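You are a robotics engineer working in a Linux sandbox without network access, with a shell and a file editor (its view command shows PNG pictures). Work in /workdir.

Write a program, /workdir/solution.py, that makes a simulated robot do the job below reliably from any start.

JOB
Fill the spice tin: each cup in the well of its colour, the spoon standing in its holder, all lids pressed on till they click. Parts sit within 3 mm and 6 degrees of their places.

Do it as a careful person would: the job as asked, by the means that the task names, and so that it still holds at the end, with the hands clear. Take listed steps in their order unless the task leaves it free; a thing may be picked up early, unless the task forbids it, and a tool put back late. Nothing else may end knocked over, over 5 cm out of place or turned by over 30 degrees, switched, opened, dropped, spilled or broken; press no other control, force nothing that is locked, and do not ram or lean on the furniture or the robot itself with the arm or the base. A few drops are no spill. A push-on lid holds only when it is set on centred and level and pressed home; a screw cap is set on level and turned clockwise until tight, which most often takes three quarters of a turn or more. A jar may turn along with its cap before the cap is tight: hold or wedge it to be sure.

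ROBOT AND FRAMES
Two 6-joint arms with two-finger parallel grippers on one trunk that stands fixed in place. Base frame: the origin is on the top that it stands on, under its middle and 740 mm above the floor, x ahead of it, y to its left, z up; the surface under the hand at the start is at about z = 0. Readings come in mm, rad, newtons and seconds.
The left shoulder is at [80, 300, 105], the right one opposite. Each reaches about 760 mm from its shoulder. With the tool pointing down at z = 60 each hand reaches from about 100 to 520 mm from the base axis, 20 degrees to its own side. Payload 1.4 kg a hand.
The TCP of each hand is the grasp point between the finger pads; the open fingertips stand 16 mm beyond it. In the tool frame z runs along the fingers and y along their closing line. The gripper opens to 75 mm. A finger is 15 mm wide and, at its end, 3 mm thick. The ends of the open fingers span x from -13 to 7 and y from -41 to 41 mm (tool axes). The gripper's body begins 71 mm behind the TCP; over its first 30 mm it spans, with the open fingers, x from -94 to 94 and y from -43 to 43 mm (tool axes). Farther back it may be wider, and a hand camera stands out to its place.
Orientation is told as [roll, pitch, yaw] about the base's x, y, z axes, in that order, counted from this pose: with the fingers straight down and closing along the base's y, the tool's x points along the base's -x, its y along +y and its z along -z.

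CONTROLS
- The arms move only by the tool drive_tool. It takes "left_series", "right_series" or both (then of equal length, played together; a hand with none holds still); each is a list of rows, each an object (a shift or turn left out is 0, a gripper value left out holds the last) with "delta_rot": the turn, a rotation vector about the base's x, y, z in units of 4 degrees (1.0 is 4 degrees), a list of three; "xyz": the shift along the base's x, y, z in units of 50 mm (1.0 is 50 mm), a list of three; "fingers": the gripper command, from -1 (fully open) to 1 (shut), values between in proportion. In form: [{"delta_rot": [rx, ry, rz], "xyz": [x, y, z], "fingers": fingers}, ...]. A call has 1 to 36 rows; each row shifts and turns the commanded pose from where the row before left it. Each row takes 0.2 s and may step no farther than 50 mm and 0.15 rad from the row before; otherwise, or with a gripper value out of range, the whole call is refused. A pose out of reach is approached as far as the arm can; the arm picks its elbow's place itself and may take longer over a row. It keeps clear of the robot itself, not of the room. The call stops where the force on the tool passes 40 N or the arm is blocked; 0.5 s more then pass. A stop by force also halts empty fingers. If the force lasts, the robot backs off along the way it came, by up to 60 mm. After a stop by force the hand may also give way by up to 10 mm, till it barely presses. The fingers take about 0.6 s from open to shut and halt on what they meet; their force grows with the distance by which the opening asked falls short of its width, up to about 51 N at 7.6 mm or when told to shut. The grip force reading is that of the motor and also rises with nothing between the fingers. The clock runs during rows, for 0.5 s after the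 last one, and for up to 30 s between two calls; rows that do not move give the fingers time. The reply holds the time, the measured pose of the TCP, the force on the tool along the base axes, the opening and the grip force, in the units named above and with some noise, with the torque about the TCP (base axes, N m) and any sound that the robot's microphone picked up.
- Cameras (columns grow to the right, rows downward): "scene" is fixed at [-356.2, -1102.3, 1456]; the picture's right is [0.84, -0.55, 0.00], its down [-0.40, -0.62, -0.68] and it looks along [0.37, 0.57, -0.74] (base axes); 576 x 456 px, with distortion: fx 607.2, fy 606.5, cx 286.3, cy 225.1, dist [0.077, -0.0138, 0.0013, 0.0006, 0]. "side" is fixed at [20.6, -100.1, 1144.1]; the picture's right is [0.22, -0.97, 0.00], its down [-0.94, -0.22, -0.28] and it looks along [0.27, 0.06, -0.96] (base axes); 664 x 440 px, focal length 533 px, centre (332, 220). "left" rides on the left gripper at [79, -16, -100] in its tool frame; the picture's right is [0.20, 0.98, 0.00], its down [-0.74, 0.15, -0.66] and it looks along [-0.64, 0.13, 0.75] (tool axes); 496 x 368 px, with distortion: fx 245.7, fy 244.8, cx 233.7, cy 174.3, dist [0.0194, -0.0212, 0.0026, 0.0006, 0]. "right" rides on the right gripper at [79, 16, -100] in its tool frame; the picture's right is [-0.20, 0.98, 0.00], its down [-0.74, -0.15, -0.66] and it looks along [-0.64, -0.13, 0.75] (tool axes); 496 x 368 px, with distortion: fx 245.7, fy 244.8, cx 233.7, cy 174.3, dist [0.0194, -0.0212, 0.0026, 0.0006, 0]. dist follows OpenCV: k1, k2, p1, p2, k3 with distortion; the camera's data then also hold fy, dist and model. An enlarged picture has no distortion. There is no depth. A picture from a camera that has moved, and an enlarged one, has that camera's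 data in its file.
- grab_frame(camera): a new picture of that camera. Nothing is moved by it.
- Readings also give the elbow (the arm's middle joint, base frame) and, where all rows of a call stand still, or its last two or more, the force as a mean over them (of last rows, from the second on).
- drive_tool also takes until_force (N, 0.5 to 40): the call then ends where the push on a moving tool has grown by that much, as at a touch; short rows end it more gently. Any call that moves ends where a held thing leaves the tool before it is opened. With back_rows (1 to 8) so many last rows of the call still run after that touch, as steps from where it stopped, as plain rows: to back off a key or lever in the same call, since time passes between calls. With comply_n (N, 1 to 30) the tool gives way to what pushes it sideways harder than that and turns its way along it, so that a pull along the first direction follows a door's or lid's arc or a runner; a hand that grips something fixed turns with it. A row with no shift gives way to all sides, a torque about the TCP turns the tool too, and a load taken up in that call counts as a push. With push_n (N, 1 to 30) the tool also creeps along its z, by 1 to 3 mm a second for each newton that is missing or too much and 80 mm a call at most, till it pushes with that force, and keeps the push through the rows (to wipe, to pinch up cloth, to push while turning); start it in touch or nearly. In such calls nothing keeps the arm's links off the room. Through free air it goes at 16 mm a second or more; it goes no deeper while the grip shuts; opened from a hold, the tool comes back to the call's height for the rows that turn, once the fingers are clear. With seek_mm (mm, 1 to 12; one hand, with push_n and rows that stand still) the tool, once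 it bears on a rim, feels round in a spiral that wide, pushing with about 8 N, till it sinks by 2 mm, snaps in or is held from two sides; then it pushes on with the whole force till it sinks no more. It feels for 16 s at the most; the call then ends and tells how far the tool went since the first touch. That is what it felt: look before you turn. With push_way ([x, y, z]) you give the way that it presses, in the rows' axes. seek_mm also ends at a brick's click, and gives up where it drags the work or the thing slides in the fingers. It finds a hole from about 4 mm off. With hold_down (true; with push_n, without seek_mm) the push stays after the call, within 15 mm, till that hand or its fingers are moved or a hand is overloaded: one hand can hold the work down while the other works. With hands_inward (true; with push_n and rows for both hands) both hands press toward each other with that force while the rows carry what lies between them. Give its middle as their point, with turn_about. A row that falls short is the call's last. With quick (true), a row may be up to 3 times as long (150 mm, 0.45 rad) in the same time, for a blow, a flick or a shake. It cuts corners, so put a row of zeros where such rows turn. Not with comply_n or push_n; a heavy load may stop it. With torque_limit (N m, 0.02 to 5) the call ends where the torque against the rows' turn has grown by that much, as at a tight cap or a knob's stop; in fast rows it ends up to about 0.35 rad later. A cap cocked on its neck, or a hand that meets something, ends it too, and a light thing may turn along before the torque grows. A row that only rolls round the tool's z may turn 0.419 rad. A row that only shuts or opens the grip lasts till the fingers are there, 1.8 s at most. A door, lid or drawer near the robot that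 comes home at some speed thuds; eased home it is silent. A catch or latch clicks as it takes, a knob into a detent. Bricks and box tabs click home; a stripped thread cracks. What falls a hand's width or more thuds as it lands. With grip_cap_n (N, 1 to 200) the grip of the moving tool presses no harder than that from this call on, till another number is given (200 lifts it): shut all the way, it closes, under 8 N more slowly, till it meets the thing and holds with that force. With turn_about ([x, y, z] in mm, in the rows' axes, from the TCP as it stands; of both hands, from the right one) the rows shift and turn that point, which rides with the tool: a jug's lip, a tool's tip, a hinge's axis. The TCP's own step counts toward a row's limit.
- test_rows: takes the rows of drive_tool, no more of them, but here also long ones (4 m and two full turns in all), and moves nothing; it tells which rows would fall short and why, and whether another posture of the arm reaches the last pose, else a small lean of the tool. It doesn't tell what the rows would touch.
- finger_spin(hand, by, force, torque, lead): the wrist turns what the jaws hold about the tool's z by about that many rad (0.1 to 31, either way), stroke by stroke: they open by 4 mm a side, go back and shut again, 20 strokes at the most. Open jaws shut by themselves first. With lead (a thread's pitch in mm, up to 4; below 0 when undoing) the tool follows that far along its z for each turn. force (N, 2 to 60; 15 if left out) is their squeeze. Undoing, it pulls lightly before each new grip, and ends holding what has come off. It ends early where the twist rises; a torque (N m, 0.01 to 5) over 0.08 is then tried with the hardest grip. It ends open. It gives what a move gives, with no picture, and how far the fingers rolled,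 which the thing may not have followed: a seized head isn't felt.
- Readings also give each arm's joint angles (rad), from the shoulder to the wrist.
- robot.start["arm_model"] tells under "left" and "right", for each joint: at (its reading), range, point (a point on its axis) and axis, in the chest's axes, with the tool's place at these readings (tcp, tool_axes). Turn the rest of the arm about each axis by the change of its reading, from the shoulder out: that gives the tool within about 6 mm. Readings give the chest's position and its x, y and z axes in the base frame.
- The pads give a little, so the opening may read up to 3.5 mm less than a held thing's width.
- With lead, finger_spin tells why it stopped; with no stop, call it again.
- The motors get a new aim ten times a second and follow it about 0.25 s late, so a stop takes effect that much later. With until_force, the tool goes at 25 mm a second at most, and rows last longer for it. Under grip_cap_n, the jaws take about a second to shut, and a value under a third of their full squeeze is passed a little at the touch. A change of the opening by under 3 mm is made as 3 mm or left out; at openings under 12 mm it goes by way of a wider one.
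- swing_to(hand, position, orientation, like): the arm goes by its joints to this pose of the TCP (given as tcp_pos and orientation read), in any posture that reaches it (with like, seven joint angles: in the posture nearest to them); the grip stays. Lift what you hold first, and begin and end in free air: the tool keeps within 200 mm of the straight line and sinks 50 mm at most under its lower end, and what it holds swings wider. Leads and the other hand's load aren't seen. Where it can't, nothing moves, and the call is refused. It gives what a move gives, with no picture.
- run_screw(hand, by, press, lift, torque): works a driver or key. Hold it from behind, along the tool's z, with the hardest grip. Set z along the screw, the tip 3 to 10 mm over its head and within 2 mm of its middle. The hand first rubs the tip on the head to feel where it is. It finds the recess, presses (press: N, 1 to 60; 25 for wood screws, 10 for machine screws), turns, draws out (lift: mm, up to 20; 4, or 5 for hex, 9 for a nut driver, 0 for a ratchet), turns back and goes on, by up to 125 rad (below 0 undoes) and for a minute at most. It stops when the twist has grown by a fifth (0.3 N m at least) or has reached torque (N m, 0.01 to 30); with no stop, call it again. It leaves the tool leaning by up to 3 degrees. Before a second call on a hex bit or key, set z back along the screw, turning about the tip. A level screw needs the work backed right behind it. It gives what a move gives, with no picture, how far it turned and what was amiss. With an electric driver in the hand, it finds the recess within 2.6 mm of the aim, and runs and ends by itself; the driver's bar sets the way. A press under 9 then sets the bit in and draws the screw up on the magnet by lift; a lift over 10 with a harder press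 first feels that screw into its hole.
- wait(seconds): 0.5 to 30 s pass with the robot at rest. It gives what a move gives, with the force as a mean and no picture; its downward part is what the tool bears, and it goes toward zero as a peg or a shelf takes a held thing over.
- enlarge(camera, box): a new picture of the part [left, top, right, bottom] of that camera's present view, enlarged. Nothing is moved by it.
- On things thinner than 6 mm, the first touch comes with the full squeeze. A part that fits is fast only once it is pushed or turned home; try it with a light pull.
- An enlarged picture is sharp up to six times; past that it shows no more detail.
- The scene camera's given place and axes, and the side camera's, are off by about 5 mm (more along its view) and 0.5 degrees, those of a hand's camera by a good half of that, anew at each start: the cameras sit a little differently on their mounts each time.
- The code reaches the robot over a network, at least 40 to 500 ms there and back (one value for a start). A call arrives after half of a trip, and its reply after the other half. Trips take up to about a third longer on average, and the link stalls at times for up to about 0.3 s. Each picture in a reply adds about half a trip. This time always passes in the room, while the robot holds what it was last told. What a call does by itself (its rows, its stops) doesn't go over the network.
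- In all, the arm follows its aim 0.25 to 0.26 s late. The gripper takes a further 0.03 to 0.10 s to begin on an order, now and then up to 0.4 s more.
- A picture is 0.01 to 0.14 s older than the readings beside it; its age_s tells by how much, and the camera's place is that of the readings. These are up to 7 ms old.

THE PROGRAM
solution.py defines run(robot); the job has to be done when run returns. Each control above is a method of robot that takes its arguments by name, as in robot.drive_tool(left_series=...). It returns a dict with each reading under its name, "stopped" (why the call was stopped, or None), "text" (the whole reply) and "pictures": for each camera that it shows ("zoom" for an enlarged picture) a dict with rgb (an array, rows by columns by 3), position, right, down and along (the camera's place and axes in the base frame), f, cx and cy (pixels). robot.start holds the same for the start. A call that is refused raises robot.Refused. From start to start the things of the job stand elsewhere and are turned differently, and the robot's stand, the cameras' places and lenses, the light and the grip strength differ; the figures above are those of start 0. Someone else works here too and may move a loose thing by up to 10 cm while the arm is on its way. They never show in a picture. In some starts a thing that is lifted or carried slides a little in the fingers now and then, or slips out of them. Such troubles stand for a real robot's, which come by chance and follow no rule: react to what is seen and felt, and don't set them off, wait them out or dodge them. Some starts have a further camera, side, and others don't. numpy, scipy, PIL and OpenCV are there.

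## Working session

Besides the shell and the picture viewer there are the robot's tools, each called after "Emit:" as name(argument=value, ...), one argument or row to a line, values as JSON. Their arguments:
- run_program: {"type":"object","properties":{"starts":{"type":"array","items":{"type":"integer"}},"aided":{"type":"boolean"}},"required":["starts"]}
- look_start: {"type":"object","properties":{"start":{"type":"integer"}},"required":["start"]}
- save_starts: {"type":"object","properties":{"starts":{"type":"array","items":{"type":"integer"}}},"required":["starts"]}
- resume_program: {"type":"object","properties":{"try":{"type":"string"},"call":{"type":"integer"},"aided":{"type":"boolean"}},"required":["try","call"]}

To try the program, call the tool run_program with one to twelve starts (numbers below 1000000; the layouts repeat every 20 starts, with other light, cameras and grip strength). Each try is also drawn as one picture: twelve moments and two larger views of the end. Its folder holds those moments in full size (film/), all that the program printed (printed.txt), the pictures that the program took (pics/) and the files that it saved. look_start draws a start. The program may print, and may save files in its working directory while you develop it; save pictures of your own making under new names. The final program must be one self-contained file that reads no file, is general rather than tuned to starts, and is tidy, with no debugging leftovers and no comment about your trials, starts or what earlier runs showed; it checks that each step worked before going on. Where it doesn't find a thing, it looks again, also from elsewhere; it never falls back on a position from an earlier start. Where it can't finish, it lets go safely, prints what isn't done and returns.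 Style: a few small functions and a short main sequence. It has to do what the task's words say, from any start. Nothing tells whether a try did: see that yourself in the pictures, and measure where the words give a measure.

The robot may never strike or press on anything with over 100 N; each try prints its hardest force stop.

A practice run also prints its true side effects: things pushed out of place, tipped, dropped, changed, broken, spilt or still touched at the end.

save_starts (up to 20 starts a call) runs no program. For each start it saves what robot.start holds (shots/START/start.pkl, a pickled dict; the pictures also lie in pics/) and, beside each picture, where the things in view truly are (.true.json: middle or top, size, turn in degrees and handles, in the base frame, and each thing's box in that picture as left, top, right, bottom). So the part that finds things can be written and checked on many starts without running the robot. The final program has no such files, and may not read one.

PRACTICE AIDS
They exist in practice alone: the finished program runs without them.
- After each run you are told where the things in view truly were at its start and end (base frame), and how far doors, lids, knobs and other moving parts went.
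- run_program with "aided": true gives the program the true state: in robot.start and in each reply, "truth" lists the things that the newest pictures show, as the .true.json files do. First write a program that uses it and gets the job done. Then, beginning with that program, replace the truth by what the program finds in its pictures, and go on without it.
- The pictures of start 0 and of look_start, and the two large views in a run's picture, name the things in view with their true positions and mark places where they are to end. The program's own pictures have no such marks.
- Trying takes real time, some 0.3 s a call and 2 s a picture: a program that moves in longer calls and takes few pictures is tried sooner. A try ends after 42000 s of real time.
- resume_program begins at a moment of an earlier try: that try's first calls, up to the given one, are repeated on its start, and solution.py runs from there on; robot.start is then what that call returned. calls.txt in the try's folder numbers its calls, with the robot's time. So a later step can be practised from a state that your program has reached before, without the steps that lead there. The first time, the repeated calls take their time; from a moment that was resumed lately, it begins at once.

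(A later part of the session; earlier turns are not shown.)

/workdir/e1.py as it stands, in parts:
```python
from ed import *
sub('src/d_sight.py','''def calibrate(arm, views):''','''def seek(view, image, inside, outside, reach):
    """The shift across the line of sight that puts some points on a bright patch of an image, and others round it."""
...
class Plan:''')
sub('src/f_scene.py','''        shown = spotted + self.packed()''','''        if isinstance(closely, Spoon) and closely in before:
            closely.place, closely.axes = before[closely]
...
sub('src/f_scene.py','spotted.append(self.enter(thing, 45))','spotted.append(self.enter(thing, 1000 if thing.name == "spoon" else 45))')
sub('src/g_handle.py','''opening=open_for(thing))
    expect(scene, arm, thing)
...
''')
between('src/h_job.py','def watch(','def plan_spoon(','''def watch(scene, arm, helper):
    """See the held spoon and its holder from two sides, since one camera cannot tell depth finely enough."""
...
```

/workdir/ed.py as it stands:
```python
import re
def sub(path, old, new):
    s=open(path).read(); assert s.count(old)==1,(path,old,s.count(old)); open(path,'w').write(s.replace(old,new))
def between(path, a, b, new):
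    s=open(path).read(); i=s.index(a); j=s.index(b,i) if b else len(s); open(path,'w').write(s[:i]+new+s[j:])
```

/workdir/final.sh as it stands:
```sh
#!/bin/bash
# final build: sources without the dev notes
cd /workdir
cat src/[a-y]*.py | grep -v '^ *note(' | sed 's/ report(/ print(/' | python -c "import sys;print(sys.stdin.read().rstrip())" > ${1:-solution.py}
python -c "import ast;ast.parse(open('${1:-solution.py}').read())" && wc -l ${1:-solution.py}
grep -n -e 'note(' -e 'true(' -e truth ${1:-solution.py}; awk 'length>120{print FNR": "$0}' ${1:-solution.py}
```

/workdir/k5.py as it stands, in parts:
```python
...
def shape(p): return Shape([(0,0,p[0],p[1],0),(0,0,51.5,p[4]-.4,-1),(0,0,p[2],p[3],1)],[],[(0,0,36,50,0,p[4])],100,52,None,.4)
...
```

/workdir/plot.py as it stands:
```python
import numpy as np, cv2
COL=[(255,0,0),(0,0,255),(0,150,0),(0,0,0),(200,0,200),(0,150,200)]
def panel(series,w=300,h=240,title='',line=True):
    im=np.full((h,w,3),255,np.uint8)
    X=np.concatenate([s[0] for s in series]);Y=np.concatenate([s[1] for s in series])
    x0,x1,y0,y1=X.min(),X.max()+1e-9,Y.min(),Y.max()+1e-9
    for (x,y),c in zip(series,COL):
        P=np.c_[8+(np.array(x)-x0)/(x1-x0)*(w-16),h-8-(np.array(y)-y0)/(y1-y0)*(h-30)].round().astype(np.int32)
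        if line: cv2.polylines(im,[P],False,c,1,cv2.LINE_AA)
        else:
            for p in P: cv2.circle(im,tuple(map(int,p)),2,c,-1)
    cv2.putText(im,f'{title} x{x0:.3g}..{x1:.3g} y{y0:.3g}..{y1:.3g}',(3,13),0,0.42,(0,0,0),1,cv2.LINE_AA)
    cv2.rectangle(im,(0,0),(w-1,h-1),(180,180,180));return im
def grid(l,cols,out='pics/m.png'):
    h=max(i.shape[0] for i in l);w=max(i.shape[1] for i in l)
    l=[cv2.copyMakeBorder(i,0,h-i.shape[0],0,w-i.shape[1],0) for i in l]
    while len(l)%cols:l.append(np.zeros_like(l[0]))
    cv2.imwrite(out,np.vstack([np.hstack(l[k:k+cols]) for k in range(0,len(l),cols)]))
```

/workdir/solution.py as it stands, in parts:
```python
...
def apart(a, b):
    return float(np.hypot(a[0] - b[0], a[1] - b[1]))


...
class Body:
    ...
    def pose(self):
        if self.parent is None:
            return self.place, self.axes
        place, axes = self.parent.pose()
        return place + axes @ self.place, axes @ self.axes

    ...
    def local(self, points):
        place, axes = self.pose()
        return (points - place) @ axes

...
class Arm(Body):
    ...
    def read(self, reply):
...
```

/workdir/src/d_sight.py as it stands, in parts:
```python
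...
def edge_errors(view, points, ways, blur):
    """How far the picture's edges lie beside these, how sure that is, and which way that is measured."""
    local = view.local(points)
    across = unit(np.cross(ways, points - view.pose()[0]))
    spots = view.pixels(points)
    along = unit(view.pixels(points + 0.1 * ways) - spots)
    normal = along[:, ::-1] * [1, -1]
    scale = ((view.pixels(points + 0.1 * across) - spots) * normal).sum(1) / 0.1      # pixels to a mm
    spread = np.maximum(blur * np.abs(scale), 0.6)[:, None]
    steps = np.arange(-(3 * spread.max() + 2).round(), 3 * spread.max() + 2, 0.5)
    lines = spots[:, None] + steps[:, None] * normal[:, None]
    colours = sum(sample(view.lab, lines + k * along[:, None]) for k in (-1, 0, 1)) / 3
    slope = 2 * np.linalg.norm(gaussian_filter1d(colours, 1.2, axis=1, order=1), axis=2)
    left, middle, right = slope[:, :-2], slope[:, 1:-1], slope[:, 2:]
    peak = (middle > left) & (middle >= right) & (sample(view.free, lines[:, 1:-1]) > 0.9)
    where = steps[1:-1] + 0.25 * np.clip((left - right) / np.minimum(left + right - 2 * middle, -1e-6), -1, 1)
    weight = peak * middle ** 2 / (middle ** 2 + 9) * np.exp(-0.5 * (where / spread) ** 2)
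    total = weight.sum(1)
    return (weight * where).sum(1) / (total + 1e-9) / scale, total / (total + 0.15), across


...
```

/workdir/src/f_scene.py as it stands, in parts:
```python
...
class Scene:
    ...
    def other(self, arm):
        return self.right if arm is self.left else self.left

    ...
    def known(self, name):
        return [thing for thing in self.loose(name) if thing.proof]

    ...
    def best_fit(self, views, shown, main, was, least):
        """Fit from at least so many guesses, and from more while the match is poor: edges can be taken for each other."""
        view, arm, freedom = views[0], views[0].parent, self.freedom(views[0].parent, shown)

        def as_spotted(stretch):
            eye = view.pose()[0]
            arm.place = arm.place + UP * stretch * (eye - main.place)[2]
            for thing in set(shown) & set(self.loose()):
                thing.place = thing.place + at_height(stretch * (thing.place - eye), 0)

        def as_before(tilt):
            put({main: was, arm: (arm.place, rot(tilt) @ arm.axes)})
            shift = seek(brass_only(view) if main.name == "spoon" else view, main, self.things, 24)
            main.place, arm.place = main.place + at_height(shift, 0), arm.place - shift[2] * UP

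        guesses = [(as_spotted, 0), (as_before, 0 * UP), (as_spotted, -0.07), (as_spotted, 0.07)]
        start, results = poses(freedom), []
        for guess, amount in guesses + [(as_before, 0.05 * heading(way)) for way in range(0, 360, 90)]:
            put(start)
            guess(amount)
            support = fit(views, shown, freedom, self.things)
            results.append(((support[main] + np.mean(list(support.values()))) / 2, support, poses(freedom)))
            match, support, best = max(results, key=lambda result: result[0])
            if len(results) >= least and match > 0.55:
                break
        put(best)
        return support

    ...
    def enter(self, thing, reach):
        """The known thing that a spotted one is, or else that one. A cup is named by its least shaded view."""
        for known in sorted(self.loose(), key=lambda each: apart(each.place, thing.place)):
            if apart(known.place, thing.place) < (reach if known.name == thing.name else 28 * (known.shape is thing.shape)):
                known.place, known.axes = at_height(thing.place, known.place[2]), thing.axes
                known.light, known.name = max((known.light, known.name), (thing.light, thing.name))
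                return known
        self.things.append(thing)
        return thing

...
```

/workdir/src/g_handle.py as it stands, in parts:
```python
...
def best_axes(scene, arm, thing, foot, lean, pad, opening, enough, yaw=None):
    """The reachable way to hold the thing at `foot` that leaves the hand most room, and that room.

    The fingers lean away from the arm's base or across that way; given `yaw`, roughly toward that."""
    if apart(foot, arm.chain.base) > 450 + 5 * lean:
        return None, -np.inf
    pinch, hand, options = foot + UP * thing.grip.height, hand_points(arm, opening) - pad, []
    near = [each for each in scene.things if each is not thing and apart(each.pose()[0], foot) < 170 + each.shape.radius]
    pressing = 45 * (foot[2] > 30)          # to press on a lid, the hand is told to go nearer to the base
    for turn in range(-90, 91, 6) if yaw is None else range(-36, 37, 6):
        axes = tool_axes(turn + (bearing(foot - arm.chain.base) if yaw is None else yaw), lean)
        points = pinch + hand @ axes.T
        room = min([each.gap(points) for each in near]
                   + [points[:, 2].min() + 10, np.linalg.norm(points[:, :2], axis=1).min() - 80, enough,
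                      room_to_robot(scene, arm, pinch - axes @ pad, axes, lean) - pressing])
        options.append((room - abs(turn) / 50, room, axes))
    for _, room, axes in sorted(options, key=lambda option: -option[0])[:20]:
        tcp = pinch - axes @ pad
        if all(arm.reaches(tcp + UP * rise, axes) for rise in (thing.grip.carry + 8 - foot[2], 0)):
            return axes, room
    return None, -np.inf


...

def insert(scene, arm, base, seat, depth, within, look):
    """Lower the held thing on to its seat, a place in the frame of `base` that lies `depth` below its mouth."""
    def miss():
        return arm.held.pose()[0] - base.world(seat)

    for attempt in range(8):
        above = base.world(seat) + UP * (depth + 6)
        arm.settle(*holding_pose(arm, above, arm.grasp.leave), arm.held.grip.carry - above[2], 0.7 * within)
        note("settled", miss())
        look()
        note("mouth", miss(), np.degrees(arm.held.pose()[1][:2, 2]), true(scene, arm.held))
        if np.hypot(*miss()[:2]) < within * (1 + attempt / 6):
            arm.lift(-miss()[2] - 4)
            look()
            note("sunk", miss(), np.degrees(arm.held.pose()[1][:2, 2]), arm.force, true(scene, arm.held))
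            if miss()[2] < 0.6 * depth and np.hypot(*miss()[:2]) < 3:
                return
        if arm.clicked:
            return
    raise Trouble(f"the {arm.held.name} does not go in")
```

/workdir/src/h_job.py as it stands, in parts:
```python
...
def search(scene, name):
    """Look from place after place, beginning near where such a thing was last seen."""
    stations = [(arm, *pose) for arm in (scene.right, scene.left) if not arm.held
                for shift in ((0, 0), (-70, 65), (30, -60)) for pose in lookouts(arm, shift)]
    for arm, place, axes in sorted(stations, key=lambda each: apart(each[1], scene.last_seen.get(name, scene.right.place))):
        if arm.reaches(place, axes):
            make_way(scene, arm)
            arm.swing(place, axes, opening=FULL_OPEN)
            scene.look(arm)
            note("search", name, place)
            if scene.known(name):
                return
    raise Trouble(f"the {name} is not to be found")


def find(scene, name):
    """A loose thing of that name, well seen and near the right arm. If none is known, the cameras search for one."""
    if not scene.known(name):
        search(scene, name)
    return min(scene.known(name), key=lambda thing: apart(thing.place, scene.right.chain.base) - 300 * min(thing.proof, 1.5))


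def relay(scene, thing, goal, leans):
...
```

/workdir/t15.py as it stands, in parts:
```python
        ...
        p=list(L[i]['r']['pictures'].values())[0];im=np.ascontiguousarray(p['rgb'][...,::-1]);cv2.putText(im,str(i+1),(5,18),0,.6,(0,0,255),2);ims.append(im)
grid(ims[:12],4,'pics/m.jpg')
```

```bash
cd /workdir && python - <<'E'
from ed import *
sub('src/f_scene.py','"""Fit from at least so many guesses, and from more while the match is poor: edges can be taken for each other."""','"""Edges can be taken for each other: fit from at least so many guesses, and more while the match is poor."""')
sub('src/f_scene.py','''            if apart(known.place, thing.place) < (reach if known.name == thing.name else 28 * (known.shape is thing.shape)):
''','''            within = reach if known.name == thing.name else 28 * (known.shape is thing.shape)
            if apart(known.place, thing.place) < within:
''')
sub('src/g_handle.py','''    near = [each for each in scene.things if each is not thing and apart(each.pose()[0], foot) < 170 + each.shape.radius]
''','''    near = [each for each in scene.things
            if each is not thing and apart(each.pose()[0], foot) < 170 + each.shape.radius]
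''')
sub('src/h_job.py','''    for arm, place, axes in sorted(stations, key=lambda each: apart(each[1], scene.last_seen.get(name, scene.right.place))):
''','''    last = scene.last_seen.get(name, scene.right.place)
    for arm, place, axes in sorted(stations, key=lambda station: apart(station[1], last)):
''')
sub('src/h_job.py','''    return min(scene.known(name), key=lambda thing: apart(thing.place, scene.right.chain.base) - 300 * min(thing.proof, 1.5))
''','''    return min(scene.known(name),
               key=lambda thing: apart(thing.place, scene.right.chain.base) - 300 * min(thing.proof, 1.5))
''')
E
cat > unused.py <<'E'
import ast,re,collections
s=open('solution.py').read();t=ast.parse(s)
names=[n.name for n in ast.walk(t) if isinstance(n,(ast.FunctionDef,ast.ClassDef))]+[x.id for n in t.body if isinstance(n,ast.Assign) for x in ast.walk(n.targets[0]) if isinstance(x,ast.Name)]+[a.asname or a.name for n in t.body if isinstance(n,(ast.Import,ast.ImportFrom)) for a in n.names]
used=collections.Counter([n.id for n in ast.walk(t) if isinstance(n,ast.Name) and isinstance(n.ctx,ast.Load)]+[n.attr for n in ast.walk(t) if isinstance(n,ast.Attribute) and isinstance(n.ctx,ast.Load)])
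print('unused',[n for n in names if not used[n]], {n.attr for n in ast.walk(t) if isinstance(n,ast.Attribute) and not used[n.attr]})
for f in ast.walk(t):
    if isinstance(f,ast.FunctionDef):
        L={n.id for n in ast.walk(f) if isinstance(n,ast.Name) and isinstance(n.ctx,ast.Load)}
        S={n.id for n in ast.walk(f) if isinstance(n,ast.Name) and isinstance(n.ctx,ast.Store)}|{a.arg for a in f.args.args}
        if S-L-{'_','self'}: print(f.name,S-L-{'_','self'})
E
./final.sh; python unused.py; cp solution.py final_v1.py
```

```text
1450 solution.py
unused ['run'] set()
edge_errors {'local'}
insert {'scene'}
edges {'eye'}
```

```bash
cd /workdir && python - <<'E'
from ed import *
sub('src/d_sight.py','''    local = view.local(points)
    across = unit''','''    across = unit''')
sub('src/g_handle.py','def insert(scene, arm, base','def insert(arm, base')
s=open('src/h_job.py').read().replace('insert(scene, arm,','insert(arm,');open('src/h_job.py','w').write(s)
E
./final.sh; python unused.py; cp solution.py final_v1.py; grep -n "insert(" solution.py | cut -c1-100
```

```text
1449 solution.py
unused ['run'] set()
edges {'eye'}
716:                found.insert(0, Thing("big lid", BIG_LID, at_height(plan.lowered(place, TRAY + 4
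1141:def insert(arm, base, seat, depth, within, look):
1348:    insert(arm, tin, HOLDER - 6 * UP - short, 5, 0.9, lambda: watch(scene, arm, helper))
1362:    insert(arm, tin, seat, 7.7, 1.3, lambda: check_hold(scene, arm, tin))
1374:        insert(arm, base, seat + UP, depth, 1.0, lambda: check_hold(scene, arm, tin))
```

Emit:
run_program(
  starts=[100,101,102,103,104,105,106,107,108,109],
)

```text
start 100: the program ran to its end; ended at 1384 s after 857 calls; force stops 0; side effects: none; picture: runs/033_start100/film.png
truly, at the start (base frame, mm): round spice tin middle [377.0, -86.0, 25.0], turned -84.0 degrees; little brass spoon middle [447.0, 369.0, 30.0], turned -90.0 degrees; mustard cup middle [237.0, 94.0, 25.0], turned -90.0 degrees; masoor cup middle [237.0, 186.0, 25.0], turned -90.0 degrees; turmeric cup middle [238.0, 278.0, 25.0], turned -90.0 degrees; fennel cup middle [239.0, 370.0, 25.0], turned -90.0 degrees; cumin cup middle [341.0, 94.0, 25.0], turned -90.0 degrees; chilli cup middle [341.0, 186.0, 25.0], turned -90.0 degrees; urad cup middle [342.0, 278.0, 25.0], turned -90.0 degrees; clear cup lid middle [343.0, 370.0, 16.0], turned -90.0 degrees; clear cup lid middle [445.0, 93.0, 16.0], turned -90.0 degrees; clear cup lid middle [445.0, 185.0, 16.0], turned -90.0 degrees; clear cup lid middle [446.0, 277.0, 16.0], turned -90.0 degrees; clear cup lid middle [221.0, -308.0, 16.0], turned -84.0 degrees; clear cup lid middle [324.0, -297.0, 16.0], turned -84.0 degrees; clear cup lid middle [427.0, -285.0, 16.0], turned -84.0 degrees
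truly, at the end (base frame, mm): round spice tin middle [378.0, -87.0, 25.0], turned -85.0 degrees; little brass spoon middle [459.0, -79.0, 38.0], turned -29.0 degrees; mustard cup middle [427.0, -52.0, 25.0], turned -104.0 degrees; masoor cup middle [323.0, -60.0, 25.0], turned 137.0 degrees; turmeric cup middle [377.0, -87.0, 25.0], turned 160.0 degrees; fennel cup middle [373.0, -25.0, 25.0], turned -151.0 degrees; cumin cup middle [328.0, -123.0, 25.0], turned -124.0 degrees; chilli cup middle [383.0, -147.0, 25.0], turned -132.0 degrees; urad cup middle [433.0, -113.0, 25.0], turned 140.0 degrees; clear cup lid middle [323.0, -60.0, 53.0], turned 161.0 degrees; clear cup lid middle [383.0, -147.0, 53.0], turned -178.0 degrees; clear cup lid middle [328.0, -123.0, 53.0], turned -175.0 degrees; clear cup lid middle [373.0, -25.0, 53.0], turned 175.0 degrees; clear cup lid middle [377.0, -87.0, 53.0], turned -31.0 degrees; clear cup lid middle [433.0, -113.0, 53.0], turned -57.0 degrees; clear cup lid middle [427.0, -52.0, 53.0], turned -51.0 degrees
The tin is filled and closed.

start 101: the program ran to its end; ended at 1241 s after 755 calls; force stops 0; side effects: none; picture: runs/033_start101/film.png
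truly, at the start (base frame, mm): round spice tin middle [345.0, -199.0, 25.0], turned -89.0 degrees; little brass spoon middle [412.0, 263.0, 30.0], turned -89.0 degrees; mustard cup middle [207.0, -16.0, 25.0], turned -89.0 degrees; masoor cup middle [206.0, 76.0, 25.0], turned -89.0 degrees; turmeric cup middle [205.0, 168.0, 25.0], turned -89.0 degrees; fennel cup middle [203.0, 260.0, 25.0], turned -89.0 degrees; cumin cup middle [311.0, -14.0, 25.0], turned -89.0 degrees; chilli cup middle [310.0, 78.0, 25.0], turned -89.0 degrees; urad cup middle [309.0, 170.0, 25.0], turned -89.0 degrees; clear cup lid middle [307.0, 262.0, 16.0], turned -89.0 degrees; clear cup lid middle [415.0, -13.0, 16.0], turned -89.0 degrees; clear cup lid middle [414.0, 79.0, 16.0], turned -89.0 degrees; clear cup lid middle [413.0, 171.0, 16.0], turned -89.0 degrees; clear cup lid middle [197.0, -387.0, 16.0], turned -92.0 degrees; clear cup lid middle [301.0, -391.0, 16.0], turned -92.0 degrees; clear cup lid middle [405.0, -394.0, 16.0], turned -92.0 degrees
truly, at the end (base frame, mm): round spice tin middle [347.0, -200.0, 25.0], turned -90.0 degrees; little brass spoon middle [428.0, -200.0, 38.0], turned -38.0 degrees; mustard cup middle [399.0, -169.0, 25.0], turned -105.0 degrees; masoor cup middle [293.0, -169.0, 25.0], turned 171.0 degrees; turmeric cup middle [346.0, -201.0, 25.0], turned -143.0 degrees; fennel cup middle [347.0, -140.0, 25.0], turned -123.0 degrees; cumin cup middle [294.0, -232.0, 25.0], turned -121.0 degrees; chilli cup middle [347.0, -262.0, 25.0], turned -70.0 degrees; urad cup middle [399.0, -230.0, 25.0], turned -164.0 degrees; clear cup lid middle [293.0, -169.0, 53.0], turned -172.0 degrees; clear cup lid middle [399.0, -169.0, 53.0], turned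 -108.0 degrees; clear cup lid middle [294.0, -232.0, 53.0], turned -173.0 degrees; clear cup lid middle [347.0, -140.0, 53.0], turned -169.0 degrees; clear cup lid middle [347.0, -262.0, 53.0], turned -26.0 degrees; clear cup lid middle [346.0, -201.0, 53.0], turned -52.0 degrees; clear cup lid middle [399.0, -230.0, 53.0], turned -64.0 degrees
The tin is filled and closed.

start 102: the program ran to its end; ended at 909 s after 451 calls; force stops 0; side effects: none; picture: runs/033_start102/film.png
truly, at the start (base frame, mm): round spice tin middle [393.0, -106.0, 25.0], turned -80.0 degrees; mustard cup middle [252.0, 90.0, 25.0], turned -88.0 degrees; masoor cup middle [248.0, 182.0, 25.0], turned -88.0 degrees; turmeric cup middle [245.0, 274.0, 25.0], turned -88.0 degrees; fennel cup middle [241.0, 366.0, 25.0], turned -88.0 degrees; cumin cup middle [356.0, 94.0, 25.0], turned -88.0 degrees; chilli cup middle [352.0, 186.0, 25.0], turned -88.0 degrees; urad cup middle [349.0, 278.0, 25.0], turned -88.0 degrees; clear cup lid middle [345.0, 369.0, 16.0], turned -88.0 degrees; clear cup lid middle [460.0, 98.0, 16.0], turned -88.0 degrees; clear cup lid middle [456.0, 189.0, 16.0], turned -88.0 degrees; clear cup lid middle [453.0, 281.0, 16.0], turned -88.0 degrees; clear cup lid middle [247.0, -294.0, 16.0], turned -92.0 degrees; clear cup lid middle [351.0, -297.0, 16.0], turned -92.0 degrees; clear cup lid middle [455.0, -300.0, 16.0], turned -92.0 degrees; big window lid middle [344.0, -472.0, 30.0], turned -92.0 degrees
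truly, at the end (base frame, mm): round spice tin middle [393.0, -106.0, 25.0], turned -80.0 degrees; mustard cup middle [252.0, 90.0, 25.0], turned -88.0 degrees; masoor cup middle [248.0, 182.0, 25.0], turned -88.0 degrees; turmeric cup middle [245.0, 274.0, 25.0], turned -88.0 degrees; fennel cup middle [241.0, 366.0, 25.0], turned -88.0 degrees; cumin cup middle [356.0, 94.0, 25.0], turned -88.0 degrees; chilli cup middle [352.0, 186.0, 25.0], turned -88.0 degrees; urad cup middle [349.0, 278.0, 25.0], turned -88.0 degrees; clear cup lid middle [345.0, 370.0, 16.0], turned -88.0 degrees; clear cup lid middle [460.0, 98.0, 16.0], turned -88.0 degrees; clear cup lid middle [456.0, 190.0, 16.0], turned -88.0 degrees; clear cup lid middle [453.0, 282.0, 16.0], turned -88.0 degrees; clear cup lid middle [247.0, -294.0, 16.0], turned -92.0 degrees; clear cup lid middle [351.0, -297.0, 16.0], turned -92.0 degrees; clear cup lid middle [455.0, -300.0, 16.0], turned -92.0 degrees; big window lid middle [344.0, -472.0, 30.0], turned -92.0 degrees
Trouble with the spoon: the spoon does not sit right
Trouble with the spoon: the spoon is not to be seen
Trouble with the spoon: the spoon is not to be found
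Trouble with the spoon: the spoon is not to be found
Trouble with the spoon: the spoon is not to be found
Trouble with the spoon: the spoon is not to be found
Not done: the spoon, the turmeric cup, the urad cup, the mustard cup, the chilli cup, the cumin cup, the fennel cup, the masoor cup, the lid of the turmeric cup, the lid of the urad cup, the lid of the mustard cup, the lid of the chilli cup, the lid of the cumin cup, the lid of the fennel cup, the lid of the masoor cup, the big lid

start 103: the program ran to its end; ended at 1604 s after 907 calls; force stops 0; side effects: none; picture: runs/033_start103/film.png
truly, at the start (base frame, mm): round spice tin middle [388.0, -107.0, 25.0], turned -91.0 degrees; little brass spoon middle [445.0, 349.0, 30.0], turned -89.0 degrees; mustard cup middle [240.0, 71.0, 25.0], turned -89.0 degrees; masoor cup middle [239.0, 163.0, 25.0], turned -89.0 degrees; turmeric cup middle [238.0, 255.0, 25.0], turned -89.0 degrees; fennel cup middle [237.0, 347.0, 25.0], turned -89.0 degrees; cumin cup middle [344.0, 72.0, 25.0], turned -89.0 degrees; chilli cup middle [343.0, 164.0, 25.0], turned -89.0 degrees; urad cup middle [342.0, 256.0, 25.0], turned -89.0 degrees; clear cup lid middle [341.0, 348.0, 16.0], turned -89.0 degrees; clear cup lid middle [448.0, 73.0, 16.0], turned -89.0 degrees; clear cup lid middle [447.0, 165.0, 16.0], turned -89.0 degrees; clear cup lid middle [446.0, 257.0, 16.0], turned -89.0 degrees; clear cup lid middle [251.0, -276.0, 16.0], turned -90.0 degrees; clear cup lid middle [355.0, -277.0, 16.0], turned -90.0 degrees; clear cup lid middle [459.0, -277.0, 16.0], turned -90.0 degrees
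truly, at the end (base frame, mm): round spice tin middle [390.0, -107.0, 25.0], turned -91.0 degrees; little brass spoon middle [472.0, -107.0, 38.0], turned -37.0 degrees; mustard cup middle [444.0, -76.0, 25.0], turned -104.0 degrees; masoor cup middle [338.0, -76.0, 25.0], turned 137.0 degrees; turmeric cup middle [390.0, -107.0, 25.0], turned 174.0 degrees; fennel cup middle [391.0, -46.0, 25.0], turned -141.0 degrees; cumin cup middle [336.0, -137.0, 25.0], turned -129.0 degrees; chilli cup middle [389.0, -168.0, 25.0], turned -126.0 degrees; urad cup middle [442.0, -138.0, 25.0], turned 138.0 degrees; clear cup lid middle [338.0, -76.0, 53.0], turned 165.0 degrees; clear cup lid middle [389.0, -168.0, 53.0], turned -171.0 degrees; clear cup lid middle [336.0, -137.0, 53.0], turned -176.0 degrees; clear cup lid middle [391.0, -46.0, 53.0], turned 179.0 degrees; clear cup lid middle [390.0, -107.0, 53.0], turned -62.0 degrees; clear cup lid middle [442.0, -138.0, 53.0], turned -72.0 degrees; clear cup lid middle [444.0, -76.0, 53.0], turned -65.0 degrees
Trouble with the masoor cup: stopped in row 6 (right hand): the held thing left the tool; the commanded pose is now the measured one
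The tin is filled and closed.

start 104: the program ran to its end; ended at 1357 s after 857 calls; force stops 0; side effects: none; picture: runs/033_start104/film.png
truly, at the start (base frame, mm): round spice tin middle [361.0, -272.0, 25.0], turned -89.0 degrees; little brass spoon middle [447.0, 208.0, 30.0], turned -88.0 degrees; mustard cup middle [250.0, -76.0, 25.0], turned -88.0 degrees; masoor cup middle [246.0, 16.0, 25.0], turned -88.0 degrees; turmeric cup middle [242.0, 108.0, 25.0], turned -88.0 degrees; fennel cup middle [239.0, 200.0, 25.0], turned -88.0 degrees; cumin cup middle [354.0, -72.0, 25.0], turned -88.0 degrees; chilli cup middle [350.0, 20.0, 25.0], turned -88.0 degrees; urad cup middle [346.0, 112.0, 25.0], turned -88.0 degrees; clear cup lid middle [343.0, 204.0, 16.0], turned -88.0 degrees; clear cup lid middle [458.0, -68.0, 16.0], turned -88.0 degrees; clear cup lid middle [454.0, 24.0, 16.0], turned -88.0 degrees; clear cup lid middle [450.0, 116.0, 16.0], turned -88.0 degrees; clear cup lid middle [240.0, -447.0, 16.0], turned -89.0 degrees; clear cup lid middle [344.0, -445.0, 16.0], turned -89.0 degrees; clear cup lid middle [448.0, -442.0, 16.0], turned -89.0 degrees
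truly, at the end (base frame, mm): round spice tin middle [361.0, -272.0, 25.0], turned -89.0 degrees; little brass spoon middle [442.0, -270.0, 38.0], turned -171.0 degrees; mustard cup middle [413.0, -240.0, 25.0], turned -90.0 degrees; masoor cup middle [308.0, -242.0, 25.0], turned -174.0 degrees; turmeric cup middle [361.0, -272.0, 25.0], turned -146.0 degrees; fennel cup middle [360.0, -211.0, 25.0], turned -63.0 degrees; cumin cup middle [309.0, -304.0, 25.0], turned -111.0 degrees; chilli cup middle [362.0, -333.0, 25.0], turned -57.0 degrees; urad cup middle [415.0, -302.0, 25.0], turned -160.0 degrees; clear cup lid middle [308.0, -242.0, 53.0], turned -177.0 degrees; clear cup lid middle [413.0, -240.0, 53.0], turned -108.0 degrees; clear cup lid middle [309.0, -304.0, 53.0], turned -167.0 degrees; clear cup lid middle [360.0, -211.0, 53.0], turned -161.0 degrees; clear cup lid middle [362.0, -333.0, 53.0], turned -56.0 degrees; clear cup lid middle [361.0, -272.0, 53.0], turned -56.0 degrees; clear cup lid middle [415.0, -302.0, 53.0], turned -72.0 degrees
Trouble with the urad cup: the urad is not to be seen
The tin is filled and closed.

start 105: the program ran to its end; ended at 1562 s after 871 calls; force stops 0; side effects: none; picture: runs/033_start105/film.png
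truly, at the start (base frame, mm): round spice tin middle [378.0, -204.0, 25.0], turned -92.0 degrees; little brass spoon middle [468.0, 253.0, 30.0], turned -90.0 degrees; mustard cup middle [260.0, -23.0, 25.0], turned -90.0 degrees; masoor cup middle [260.0, 69.0, 25.0], turned -90.0 degrees; turmeric cup middle [260.0, 161.0, 25.0], turned -90.0 degrees; fennel cup middle [260.0, 253.0, 25.0], turned -90.0 degrees; cumin cup middle [364.0, -23.0, 25.0], turned -90.0 degrees; chilli cup middle [364.0, 69.0, 25.0], turned -90.0 degrees; urad cup middle [364.0, 161.0, 25.0], turned -90.0 degrees; clear cup lid middle [364.0, 253.0, 16.0], turned -90.0 degrees; clear cup lid middle [468.0, -23.0, 16.0], turned -90.0 degrees; clear cup lid middle [468.0, 69.0, 16.0], turned -90.0 degrees; clear cup lid middle [468.0, 161.0, 16.0], turned -90.0 degrees; clear cup lid middle [244.0, -387.0, 16.0], turned -87.0 degrees; clear cup lid middle [347.0, -382.0, 16.0], turned -87.0 degrees; clear cup lid middle [451.0, -377.0, 16.0], turned -87.0 degrees
truly, at the end (base frame, mm): round spice tin middle [379.0, -204.0, 25.0], turned -92.0 degrees; little brass spoon middle [461.0, -206.0, 38.0], turned -67.0 degrees; mustard cup middle [432.0, -175.0, 25.0], turned -98.0 degrees; masoor cup middle [327.0, -172.0, 25.0], turned -178.0 degrees; turmeric cup middle [379.0, -203.0, 25.0], turned -129.0 degrees; fennel cup middle [380.0, -143.0, 25.0], turned -90.0 degrees; cumin cup middle [325.0, -233.0, 25.0], turned -116.0 degrees; chilli cup middle [378.0, -265.0, 25.0], turned -70.0 degrees; urad cup middle [431.0, -236.0, 25.0], turned -115.0 degrees; clear cup lid middle [325.0, -233.0, 53.0], turned -179.0 degrees; clear cup lid middle [432.0, -175.0, 53.0], turned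 -143.0 degrees; clear cup lid middle [378.0, -265.0, 53.0], turned -163.0 degrees; clear cup lid middle [380.0, -143.0, 53.0], turned -164.0 degrees; clear cup lid middle [327.0, -172.0, 53.0], turned -44.0 degrees; clear cup lid middle [379.0, -203.0, 53.0], turned -58.0 degrees; clear cup lid middle [431.0, -236.0, 53.0], turned -67.0 degrees
Trouble with the turmeric cup: stopped in row 4 (right hand): the held thing left the tool; the commanded pose is now the measured one
The tin is filled and closed.

start 106: the program ran to its end; ended at 826 s after 346 calls; force stops 0; side effects: none; picture: runs/033_start106/film.png
truly, at the start (base frame, mm): round spice tin middle [384.0, -300.0, 25.0], turned -88.0 degrees; little brass spoon middle [439.0, 176.0, 30.0], turned -87.0 degrees; mustard cup middle [245.0, -111.0, 25.0], turned -87.0 degrees; masoor cup middle [240.0, -19.0, 25.0], turned -87.0 degrees; turmeric cup middle [236.0, 73.0, 25.0], turned -87.0 degrees; fennel cup middle [231.0, 165.0, 25.0], turned -87.0 degrees; cumin cup middle [349.0, -105.0, 25.0], turned -87.0 degrees; chilli cup middle [344.0, -14.0, 25.0], turned -87.0 degrees; urad cup middle [339.0, 78.0, 25.0], turned -87.0 degrees; clear cup lid middle [335.0, 170.0, 16.0], turned -87.0 degrees; clear cup lid middle [453.0, -100.0, 16.0], turned -87.0 degrees; clear cup lid middle [443.0, 84.0, 16.0], turned -87.0 degrees; clear cup lid middle [243.0, -489.0, 16.0], turned -90.0 degrees; clear cup lid middle [347.0, -488.0, 16.0], turned -90.0 degrees; clear cup lid middle [451.0, -488.0, 16.0], turned -90.0 degrees; big window lid middle [346.0, -663.0, 30.0], turned -90.0 degrees
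truly, at the end (base frame, mm): round spice tin middle [384.0, -300.0, 25.0], turned -88.0 degrees; little brass spoon middle [365.0, -303.0, 13.0], turned -112.0 degrees; mustard cup middle [245.0, -111.0, 25.0], turned -87.0 degrees; masoor cup middle [241.0, -19.0, 25.0], turned -87.0 degrees; turmeric cup middle [236.0, 73.0, 25.0], turned -87.0 degrees; fennel cup middle [231.0, 165.0, 25.0], turned -87.0 degrees; cumin cup middle [349.0, -105.0, 25.0], turned -87.0 degrees; chilli cup middle [344.0, -14.0, 25.0], turned -87.0 degrees; urad cup middle [340.0, 78.0, 25.0], turned -87.0 degrees; clear cup lid middle [335.0, 170.0, 16.0], turned -87.0 degrees; clear cup lid middle [453.0, -100.0, 16.0], turned -87.0 degrees; clear cup lid middle [448.0, -8.0, 16.0], turned -87.0 degrees; clear cup lid middle [243.0, -489.0, 16.0], turned -90.0 degrees; clear cup lid middle [347.0, -488.0, 16.0], turned -90.0 degrees; clear cup lid middle [451.0, -488.0, 16.0], turned -90.0 degrees; big window lid middle [346.0, -663.0, 30.0], turned -90.0 degrees
Trouble with the spoon: stopped in row 5 (right hand): the held thing left the tool; the commanded pose is now the measured one
Trouble with the spoon: the spoon is not to be seen
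Trouble with the spoon: the spoon is not to be found
Trouble with the spoon: the spoon is not to be found
Trouble with the spoon: the spoon is not to be found
Trouble with the spoon: the spoon is not to be found
Not done: the spoon, the turmeric cup, the urad cup, the mustard cup, the chilli cup, the cumin cup, the fennel cup, the masoor cup, the lid of the turmeric cup, the lid of the urad cup, the lid of the mustard cup, the lid of the chilli cup, the lid of the cumin cup, the lid of the fennel cup, the lid of the masoor cup, the big lid

start 107: the program ran to its end; ended at 1469 s after 846 calls; force stops 0; side effects: none; picture: runs/033_start107/film.png
truly, at the start (base frame, mm): round spice tin middle [332.0, -100.0, 25.0], turned -90.0 degrees; little brass spoon middle [408.0, 353.0, 30.0], turned -94.0 degrees; mustard cup middle [182.0, 93.0, 25.0], turned -94.0 degrees; masoor cup middle [188.0, 184.0, 25.0], turned -94.0 degrees; turmeric cup middle [194.0, 276.0, 25.0], turned -94.0 degrees; fennel cup middle [201.0, 368.0, 25.0], turned -94.0 degrees; cumin cup middle [285.0, 85.0, 25.0], turned -94.0 degrees; chilli cup middle [292.0, 177.0, 25.0], turned -94.0 degrees; urad cup middle [298.0, 269.0, 25.0], turned -94.0 degrees; clear cup lid middle [304.0, 361.0, 16.0], turned -94.0 degrees; clear cup lid middle [389.0, 78.0, 16.0], turned -94.0 degrees; clear cup lid middle [395.0, 170.0, 16.0], turned -94.0 degrees; clear cup lid middle [402.0, 262.0, 16.0], turned -94.0 degrees; clear cup lid middle [206.0, -277.0, 16.0], turned -94.0 degrees; clear cup lid middle [310.0, -285.0, 16.0], turned -94.0 degrees; clear cup lid middle [414.0, -293.0, 16.0], turned -94.0 degrees
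truly, at the end (base frame, mm): round spice tin middle [335.0, -100.0, 25.0], turned -91.0 degrees; little brass spoon middle [417.0, -100.0, 38.0], turned -36.0 degrees; mustard cup middle [387.0, -70.0, 25.0], turned -121.0 degrees; masoor cup middle [282.0, -70.0, 25.0], turned 125.0 degrees; turmeric cup middle [335.0, -101.0, 25.0], turned 151.0 degrees; fennel cup middle [335.0, -40.0, 25.0], turned -169.0 degrees; cumin cup middle [281.0, -131.0, 25.0], turned -140.0 degrees; chilli cup middle [335.0, -161.0, 25.0], turned -136.0 degrees; urad cup middle [386.0, -132.0, 25.0], turned 133.0 degrees; clear cup lid middle [282.0, -70.0, 53.0], turned 160.0 degrees; clear cup lid middle [335.0, -161.0, 53.0], turned -114.0 degrees; clear cup lid middle [281.0, -131.0, 53.0], turned -176.0 degrees; clear cup lid middle [335.0, -40.0, 53.0], turned 179.0 degrees; clear cup lid middle [335.0, -101.0, 53.0], turned -42.0 degrees; clear cup lid middle [386.0, -132.0, 53.0], turned -71.0 degrees; clear cup lid middle [387.0, -70.0, 53.0], turned -61.0 degrees
The tin is filled and closed.

start 108: the program ran to its end; ended at 1523 s after 898 calls; force stops 0; side effects: none; picture: runs/033_start108/film.png
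truly, at the start (base frame, mm): round spice tin middle [406.0, -83.0, 25.0], turned -88.0 degrees; little brass spoon middle [449.0, 377.0, 30.0], turned -88.0 degrees; mustard cup middle [252.0, 93.0, 25.0], turned -88.0 degrees; masoor cup middle [248.0, 185.0, 25.0], turned -88.0 degrees; turmeric cup middle [245.0, 277.0, 25.0], turned -88.0 degrees; fennel cup middle [241.0, 369.0, 25.0], turned -88.0 degrees; cumin cup middle [356.0, 97.0, 25.0], turned -88.0 degrees; chilli cup middle [352.0, 189.0, 25.0], turned -88.0 degrees; urad cup middle [348.0, 281.0, 25.0], turned -88.0 degrees; clear cup lid middle [345.0, 373.0, 16.0], turned -88.0 degrees; clear cup lid middle [460.0, 102.0, 16.0], turned -88.0 degrees; clear cup lid middle [456.0, 193.0, 16.0], turned -88.0 degrees; clear cup lid middle [452.0, 285.0, 16.0], turned -88.0 degrees; clear cup lid middle [246.0, -291.0, 16.0], turned -90.0 degrees; clear cup lid middle [350.0, -292.0, 16.0], turned -90.0 degrees; clear cup lid middle [454.0, -293.0, 16.0], turned -90.0 degrees
truly, at the end (base frame, mm): round spice tin middle [410.0, -84.0, 25.0], turned -89.0 degrees; little brass spoon middle [491.0, -83.0, 38.0], turned -42.0 degrees; mustard cup middle [462.0, -52.0, 25.0], turned -101.0 degrees; masoor cup middle [356.0, -54.0, 25.0], turned 136.0 degrees; turmeric cup middle [410.0, -85.0, 25.0], turned 164.0 degrees; fennel cup middle [410.0, -22.0, 25.0], turned -146.0 degrees; cumin cup middle [357.0, -115.0, 25.0], turned -121.0 degrees; chilli cup middle [410.0, -145.0, 25.0], turned -134.0 degrees; urad cup middle [463.0, -114.0, 25.0], turned 135.0 degrees; clear cup lid middle [356.0, -54.0, 53.0], turned 159.0 degrees; clear cup lid middle [410.0, -145.0, 53.0], turned -174.0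 degrees; clear cup lid middle [357.0, -115.0, 53.0], turned -177.0 degrees; clear cup lid middle [410.0, -22.0, 53.0], turned 175.0 degrees; clear cup lid middle [410.0, -85.0, 53.0], turned -52.0 degrees; clear cup lid middle [463.0, -114.0, 53.0], turned -67.0 degrees; clear cup lid middle [462.0, -52.0, 53.0], turned -59.0 degrees
The tin is filled and closed.

start 109: the program ran to its end; ended at 1245 s after 787 calls; force stops 0; side effects: none; picture: runs/033_start109/film.png
truly, at the start (base frame, mm): round spice tin middle [404.0, -248.0, 25.0], turned -88.0 degrees; little brass spoon middle [464.0, 210.0, 30.0], turned -92.0 degrees; mustard cup middle [243.0, -56.0, 25.0], turned -92.0 degrees; masoor cup middle [247.0, 36.0, 25.0], turned -92.0 degrees; turmeric cup middle [251.0, 127.0, 25.0], turned -92.0 degrees; fennel cup middle [255.0, 219.0, 25.0], turned -92.0 degrees; cumin cup middle [347.0, -61.0, 25.0], turned -92.0 degrees; chilli cup middle [351.0, 31.0, 25.0], turned -92.0 degrees; urad cup middle [355.0, 123.0, 25.0], turned -92.0 degrees; clear cup lid middle [359.0, 215.0, 16.0], turned -92.0 degrees; clear cup lid middle [451.0, -65.0, 16.0], turned -92.0 degrees; clear cup lid middle [455.0, 27.0, 16.0], turned -92.0 degrees; clear cup lid middle [459.0, 118.0, 16.0], turned -92.0 degrees; clear cup lid middle [260.0, -425.0, 16.0], turned -90.0 degrees; clear cup lid middle [364.0, -425.0, 16.0], turned -90.0 degrees; clear cup lid middle [468.0, -425.0, 16.0], turned -90.0 degrees
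truly, at the end (base frame, mm): round spice tin middle [404.0, -248.0, 25.0], turned -88.0 degrees; little brass spoon middle [485.0, -245.0, 38.0], turned -168.0 degrees; mustard cup middle [456.0, -215.0, 25.0], turned -97.0 degrees; masoor cup middle [350.0, -220.0, 25.0], turned -179.0 degrees; turmeric cup middle [404.0, -248.0, 25.0], turned -148.0 degrees; fennel cup middle [402.0, -187.0, 25.0], turned 117.0 degrees; cumin cup middle [351.0, -280.0, 25.0], turned -117.0 degrees; chilli cup middle [405.0, -309.0, 25.0], turned -58.0 degrees; urad cup middle [457.0, -276.0, 25.0], turned -169.0 degrees; clear cup lid middle [350.0, -220.0, 53.0], turned -176.0 degrees; clear cup lid middle [456.0, -215.0, 53.0], turned -111.0 degrees; clear cup lid middle [351.0, -280.0, 53.0], turned -167.0 degrees; clear cup lid middle [402.0, -187.0, 53.0], turned -165.0 degrees; clear cup lid middle [405.0, -309.0, 53.0], turned -64.0 degrees; clear cup lid middle [404.0, -248.0, 53.0], turned -62.0 degrees; clear cup lid middle [457.0, -276.0, 53.0], turned -69.0 degrees
The tin is filled and closed.
```

```bash
cd /workdir && ls runs/033_start102/pics | sed -n 25,75p | tr '\n' ' '; sed -n 70,135p runs/033_start102/calls.txt | cut -c1-60 | tr '\n' ';'; echo; sed -n 70,125p runs/033_start106/calls.txt | cut -c1-60 | tr '\n' ';'
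```

```text
020_right.json 020_right.png 023_right.json 023_right.png 024_right.json 024_right.png 027_right.json 027_right.png 028_right.json 028_right.png 030_right.json 030_right.png 031_right.json 031_right.png 034_right.json 034_right.png 035_right.json 035_right.png 039_left.json 039_left.png 041_left.json 041_left.png 044_left.json 044_left.png 046_left.json 046_left.png 048_left.json 048_left.png 049_left.json 049_left.png 052_left.json 052_left.png 053_left.json 053_left.png 056_left.json 056_left.png 057_left.json 057_left.png 059_left.json 059_left.png 060_left.json 060_left.png 063_left.json 063_left.png 064_left.json 064_left.png 066_left.json 066_left.png 067_zoom.json 067_zoom.png 070_left.json 70 104.6 s grab_frame;71 104.9 s enlarge;72 108.7 s drive_tool;73 111.7 s drive_tool;74 111.8 s grab_frame;75 112.1 s enlarge;76 115.5 s drive_tool;77 115.7 s grab_frame;78 115.8 s grab_frame;79 116.0 s enlarge;80 116.2 s enlarge;81 117.7 s drive_tool;82 120.9 s drive_tool;83 122.8 s drive_tool;84 126.0 s drive_tool;85 126.1 s grab_frame;86 126.2 s grab_frame;87 126.4 s enlarge;88 126.6 s enlarge;89 128.8 s drive_tool;90 132.0 s drive_tool;91 133.8 s drive_tool;92 137.0 s drive_tool;93 138.8 s drive_tool;94 142.1 s drive_tool;95 143.9 s drive_tool;96 147.1 s drive_tool;97 148.9 s drive_tool;98 152.1 s drive_tool;99 152.2 s grab_frame;100 152.4 s grab_frame;101 152.6 s enlarge;102 152.8 s enlarge;103 154.9 s drive_tool;104 158.1 s drive_tool;105 158.2 s grab_frame;106 158.4 s grab_frame;107 158.6 s enlarge;108 158.7 s enlarge;109 160.2 s drive_tool;110 160.3 s grab_frame;111 160.5 s grab_frame;112 160.7 s enlarge;113 160.8 s enlarge;114 163.0 s drive_tool;115 166.2 s drive_tool;116 168.1 s drive_tool;117 171.3 s drive_tool;118 173.1 s drive_tool;119 176.3 s drive_tool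;120 176.4 s grab_frame;121 176.6 s grab_frame;122 176.7 s enlarge;123 176.9 s enlarge;124 178.5 s drive_tool;125 178.6 s grab_frame;126 178.7 s grab_frame;127 178.9 s enlarge;128 179.1 s enlarge;129 181.2 s drive_tool;130 184.4 s drive_tool;131 184.5 s grab_frame;132 184.6 s grab_frame;133 184.8 s enlarge;134 185.0 s enlarge;135 186.5 s drive_tool;
70 108.8 s enlarge;71 111.5 s drive_tool;72 111.7 s grab_frame;73 116.6 s drive_tool;74 116.8 s grab_frame;75 117.2 s enlarge;76 121.2 s drive_tool;77 122.7 s drive_tool;78 124.6 s drive_tool;79 124.8 s grab_frame;80 126.8 s drive_tool;81 127.0 s grab_frame;82 127.4 s enlarge;83 131.2 s drive_tool;84 131.4 s grab_frame;85 137.8 s drive_tool;86 138.0 s grab_frame;87 144.9 s drive_tool;88 145.1 s grab_frame;89 151.1 s drive_tool;90 151.2 s grab_frame;91 154.3 s drive_tool;92 154.5 s grab_frame;93 157.3 s drive_tool;94 157.5 s grab_frame;95 160.2 s drive_tool;96 160.4 s grab_frame;97 167.4 s drive_tool;98 167.6 s grab_frame;99 171.3 s drive_tool;100 171.5 s grab_frame;101 175.1 s drive_tool;102 175.3 s grab_frame;103 178.1 s drive_tool;104 178.2 s grab_frame;105 184.8 s drive_tool;106 185.0 s grab_frame;107 187.3 s drive_tool;108 187.4 s grab_frame;109 192.2 s drive_tool;110 196.5 s drive_tool;111 196.6 s grab_frame;112 201.5 s drive_tool;113 205.7 s drive_tool;114 205.9 s grab_frame;115 208.2 s drive_tool;116 208.4 s grab_frame;117 214.9 s drive_tool;118 215.1 s grab_frame;119 222.2 s drive_tool;120 222.4 s grab_frame;121 226.1 s drive_tool;122 230.4 s drive_tool;123 230.6 s grab_frame;124 233.2 s drive_tool;125 233.4 s grab_frame;
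```

```bash
cd /workdir && cat > pv.py <<'E'
"""pv.py RUN lo hi [pattern] [cols] [scale]: montage of a try's pictures"""
import sys,glob,cv2,os
from plot import grid
run=sys.argv[1].replace('s','_start');lo,hi=int(sys.argv[2]),int(sys.argv[3]);pat=sys.argv[4] if len(sys.argv)>4 else ''
F=sorted((int(os.path.basename(f).split('_')[0]),f) for f in glob.glob(f'runs/{run}/pics/*{pat}*.png'));out=[]
for n,f in F:
    if lo<=n<=hi:
        im=cv2.imread(f);s=float(sys.argv[6]) if len(sys.argv)>6 else 1;im=cv2.resize(im,None,fx=s,fy=s,interpolation=cv2.INTER_AREA);cv2.putText(im,str(n),(5,18),0,.6,(0,0,255),2);out.append(im)
print(len(out));grid(out[:24],int(sys.argv[5]) if len(sys.argv)>5 else 4,'pics/m.jpg')
E
sed -n 135,190p runs/033_start102/calls.txt | awk '{print $1,substr($4,1,1)}' | tr '\n' ';'; python pv.py 033s102 76 175 zoom 6 0.65
```

```text
135 d;136 g;137 g;138 e;139 e;140 d;141 d;142 g;143 g;144 e;145 e;146 d;147 g;148 g;149 e;150 e;151 d;152 d;153 g;154 e;155 d;156 d;157 g;158 e;159 d;160 g;161 d;162 g;163 d;164 g;165 d;166 g;167 d;168 g;169 d;170 g;171 d;172 d;173 g;174 d;175 g;176 d;177 d;178 g;179 d;180 g;181 d;182 g;183 d;184 g;185 d;186 d;187 g;188 d;189 g;190 d;25
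```

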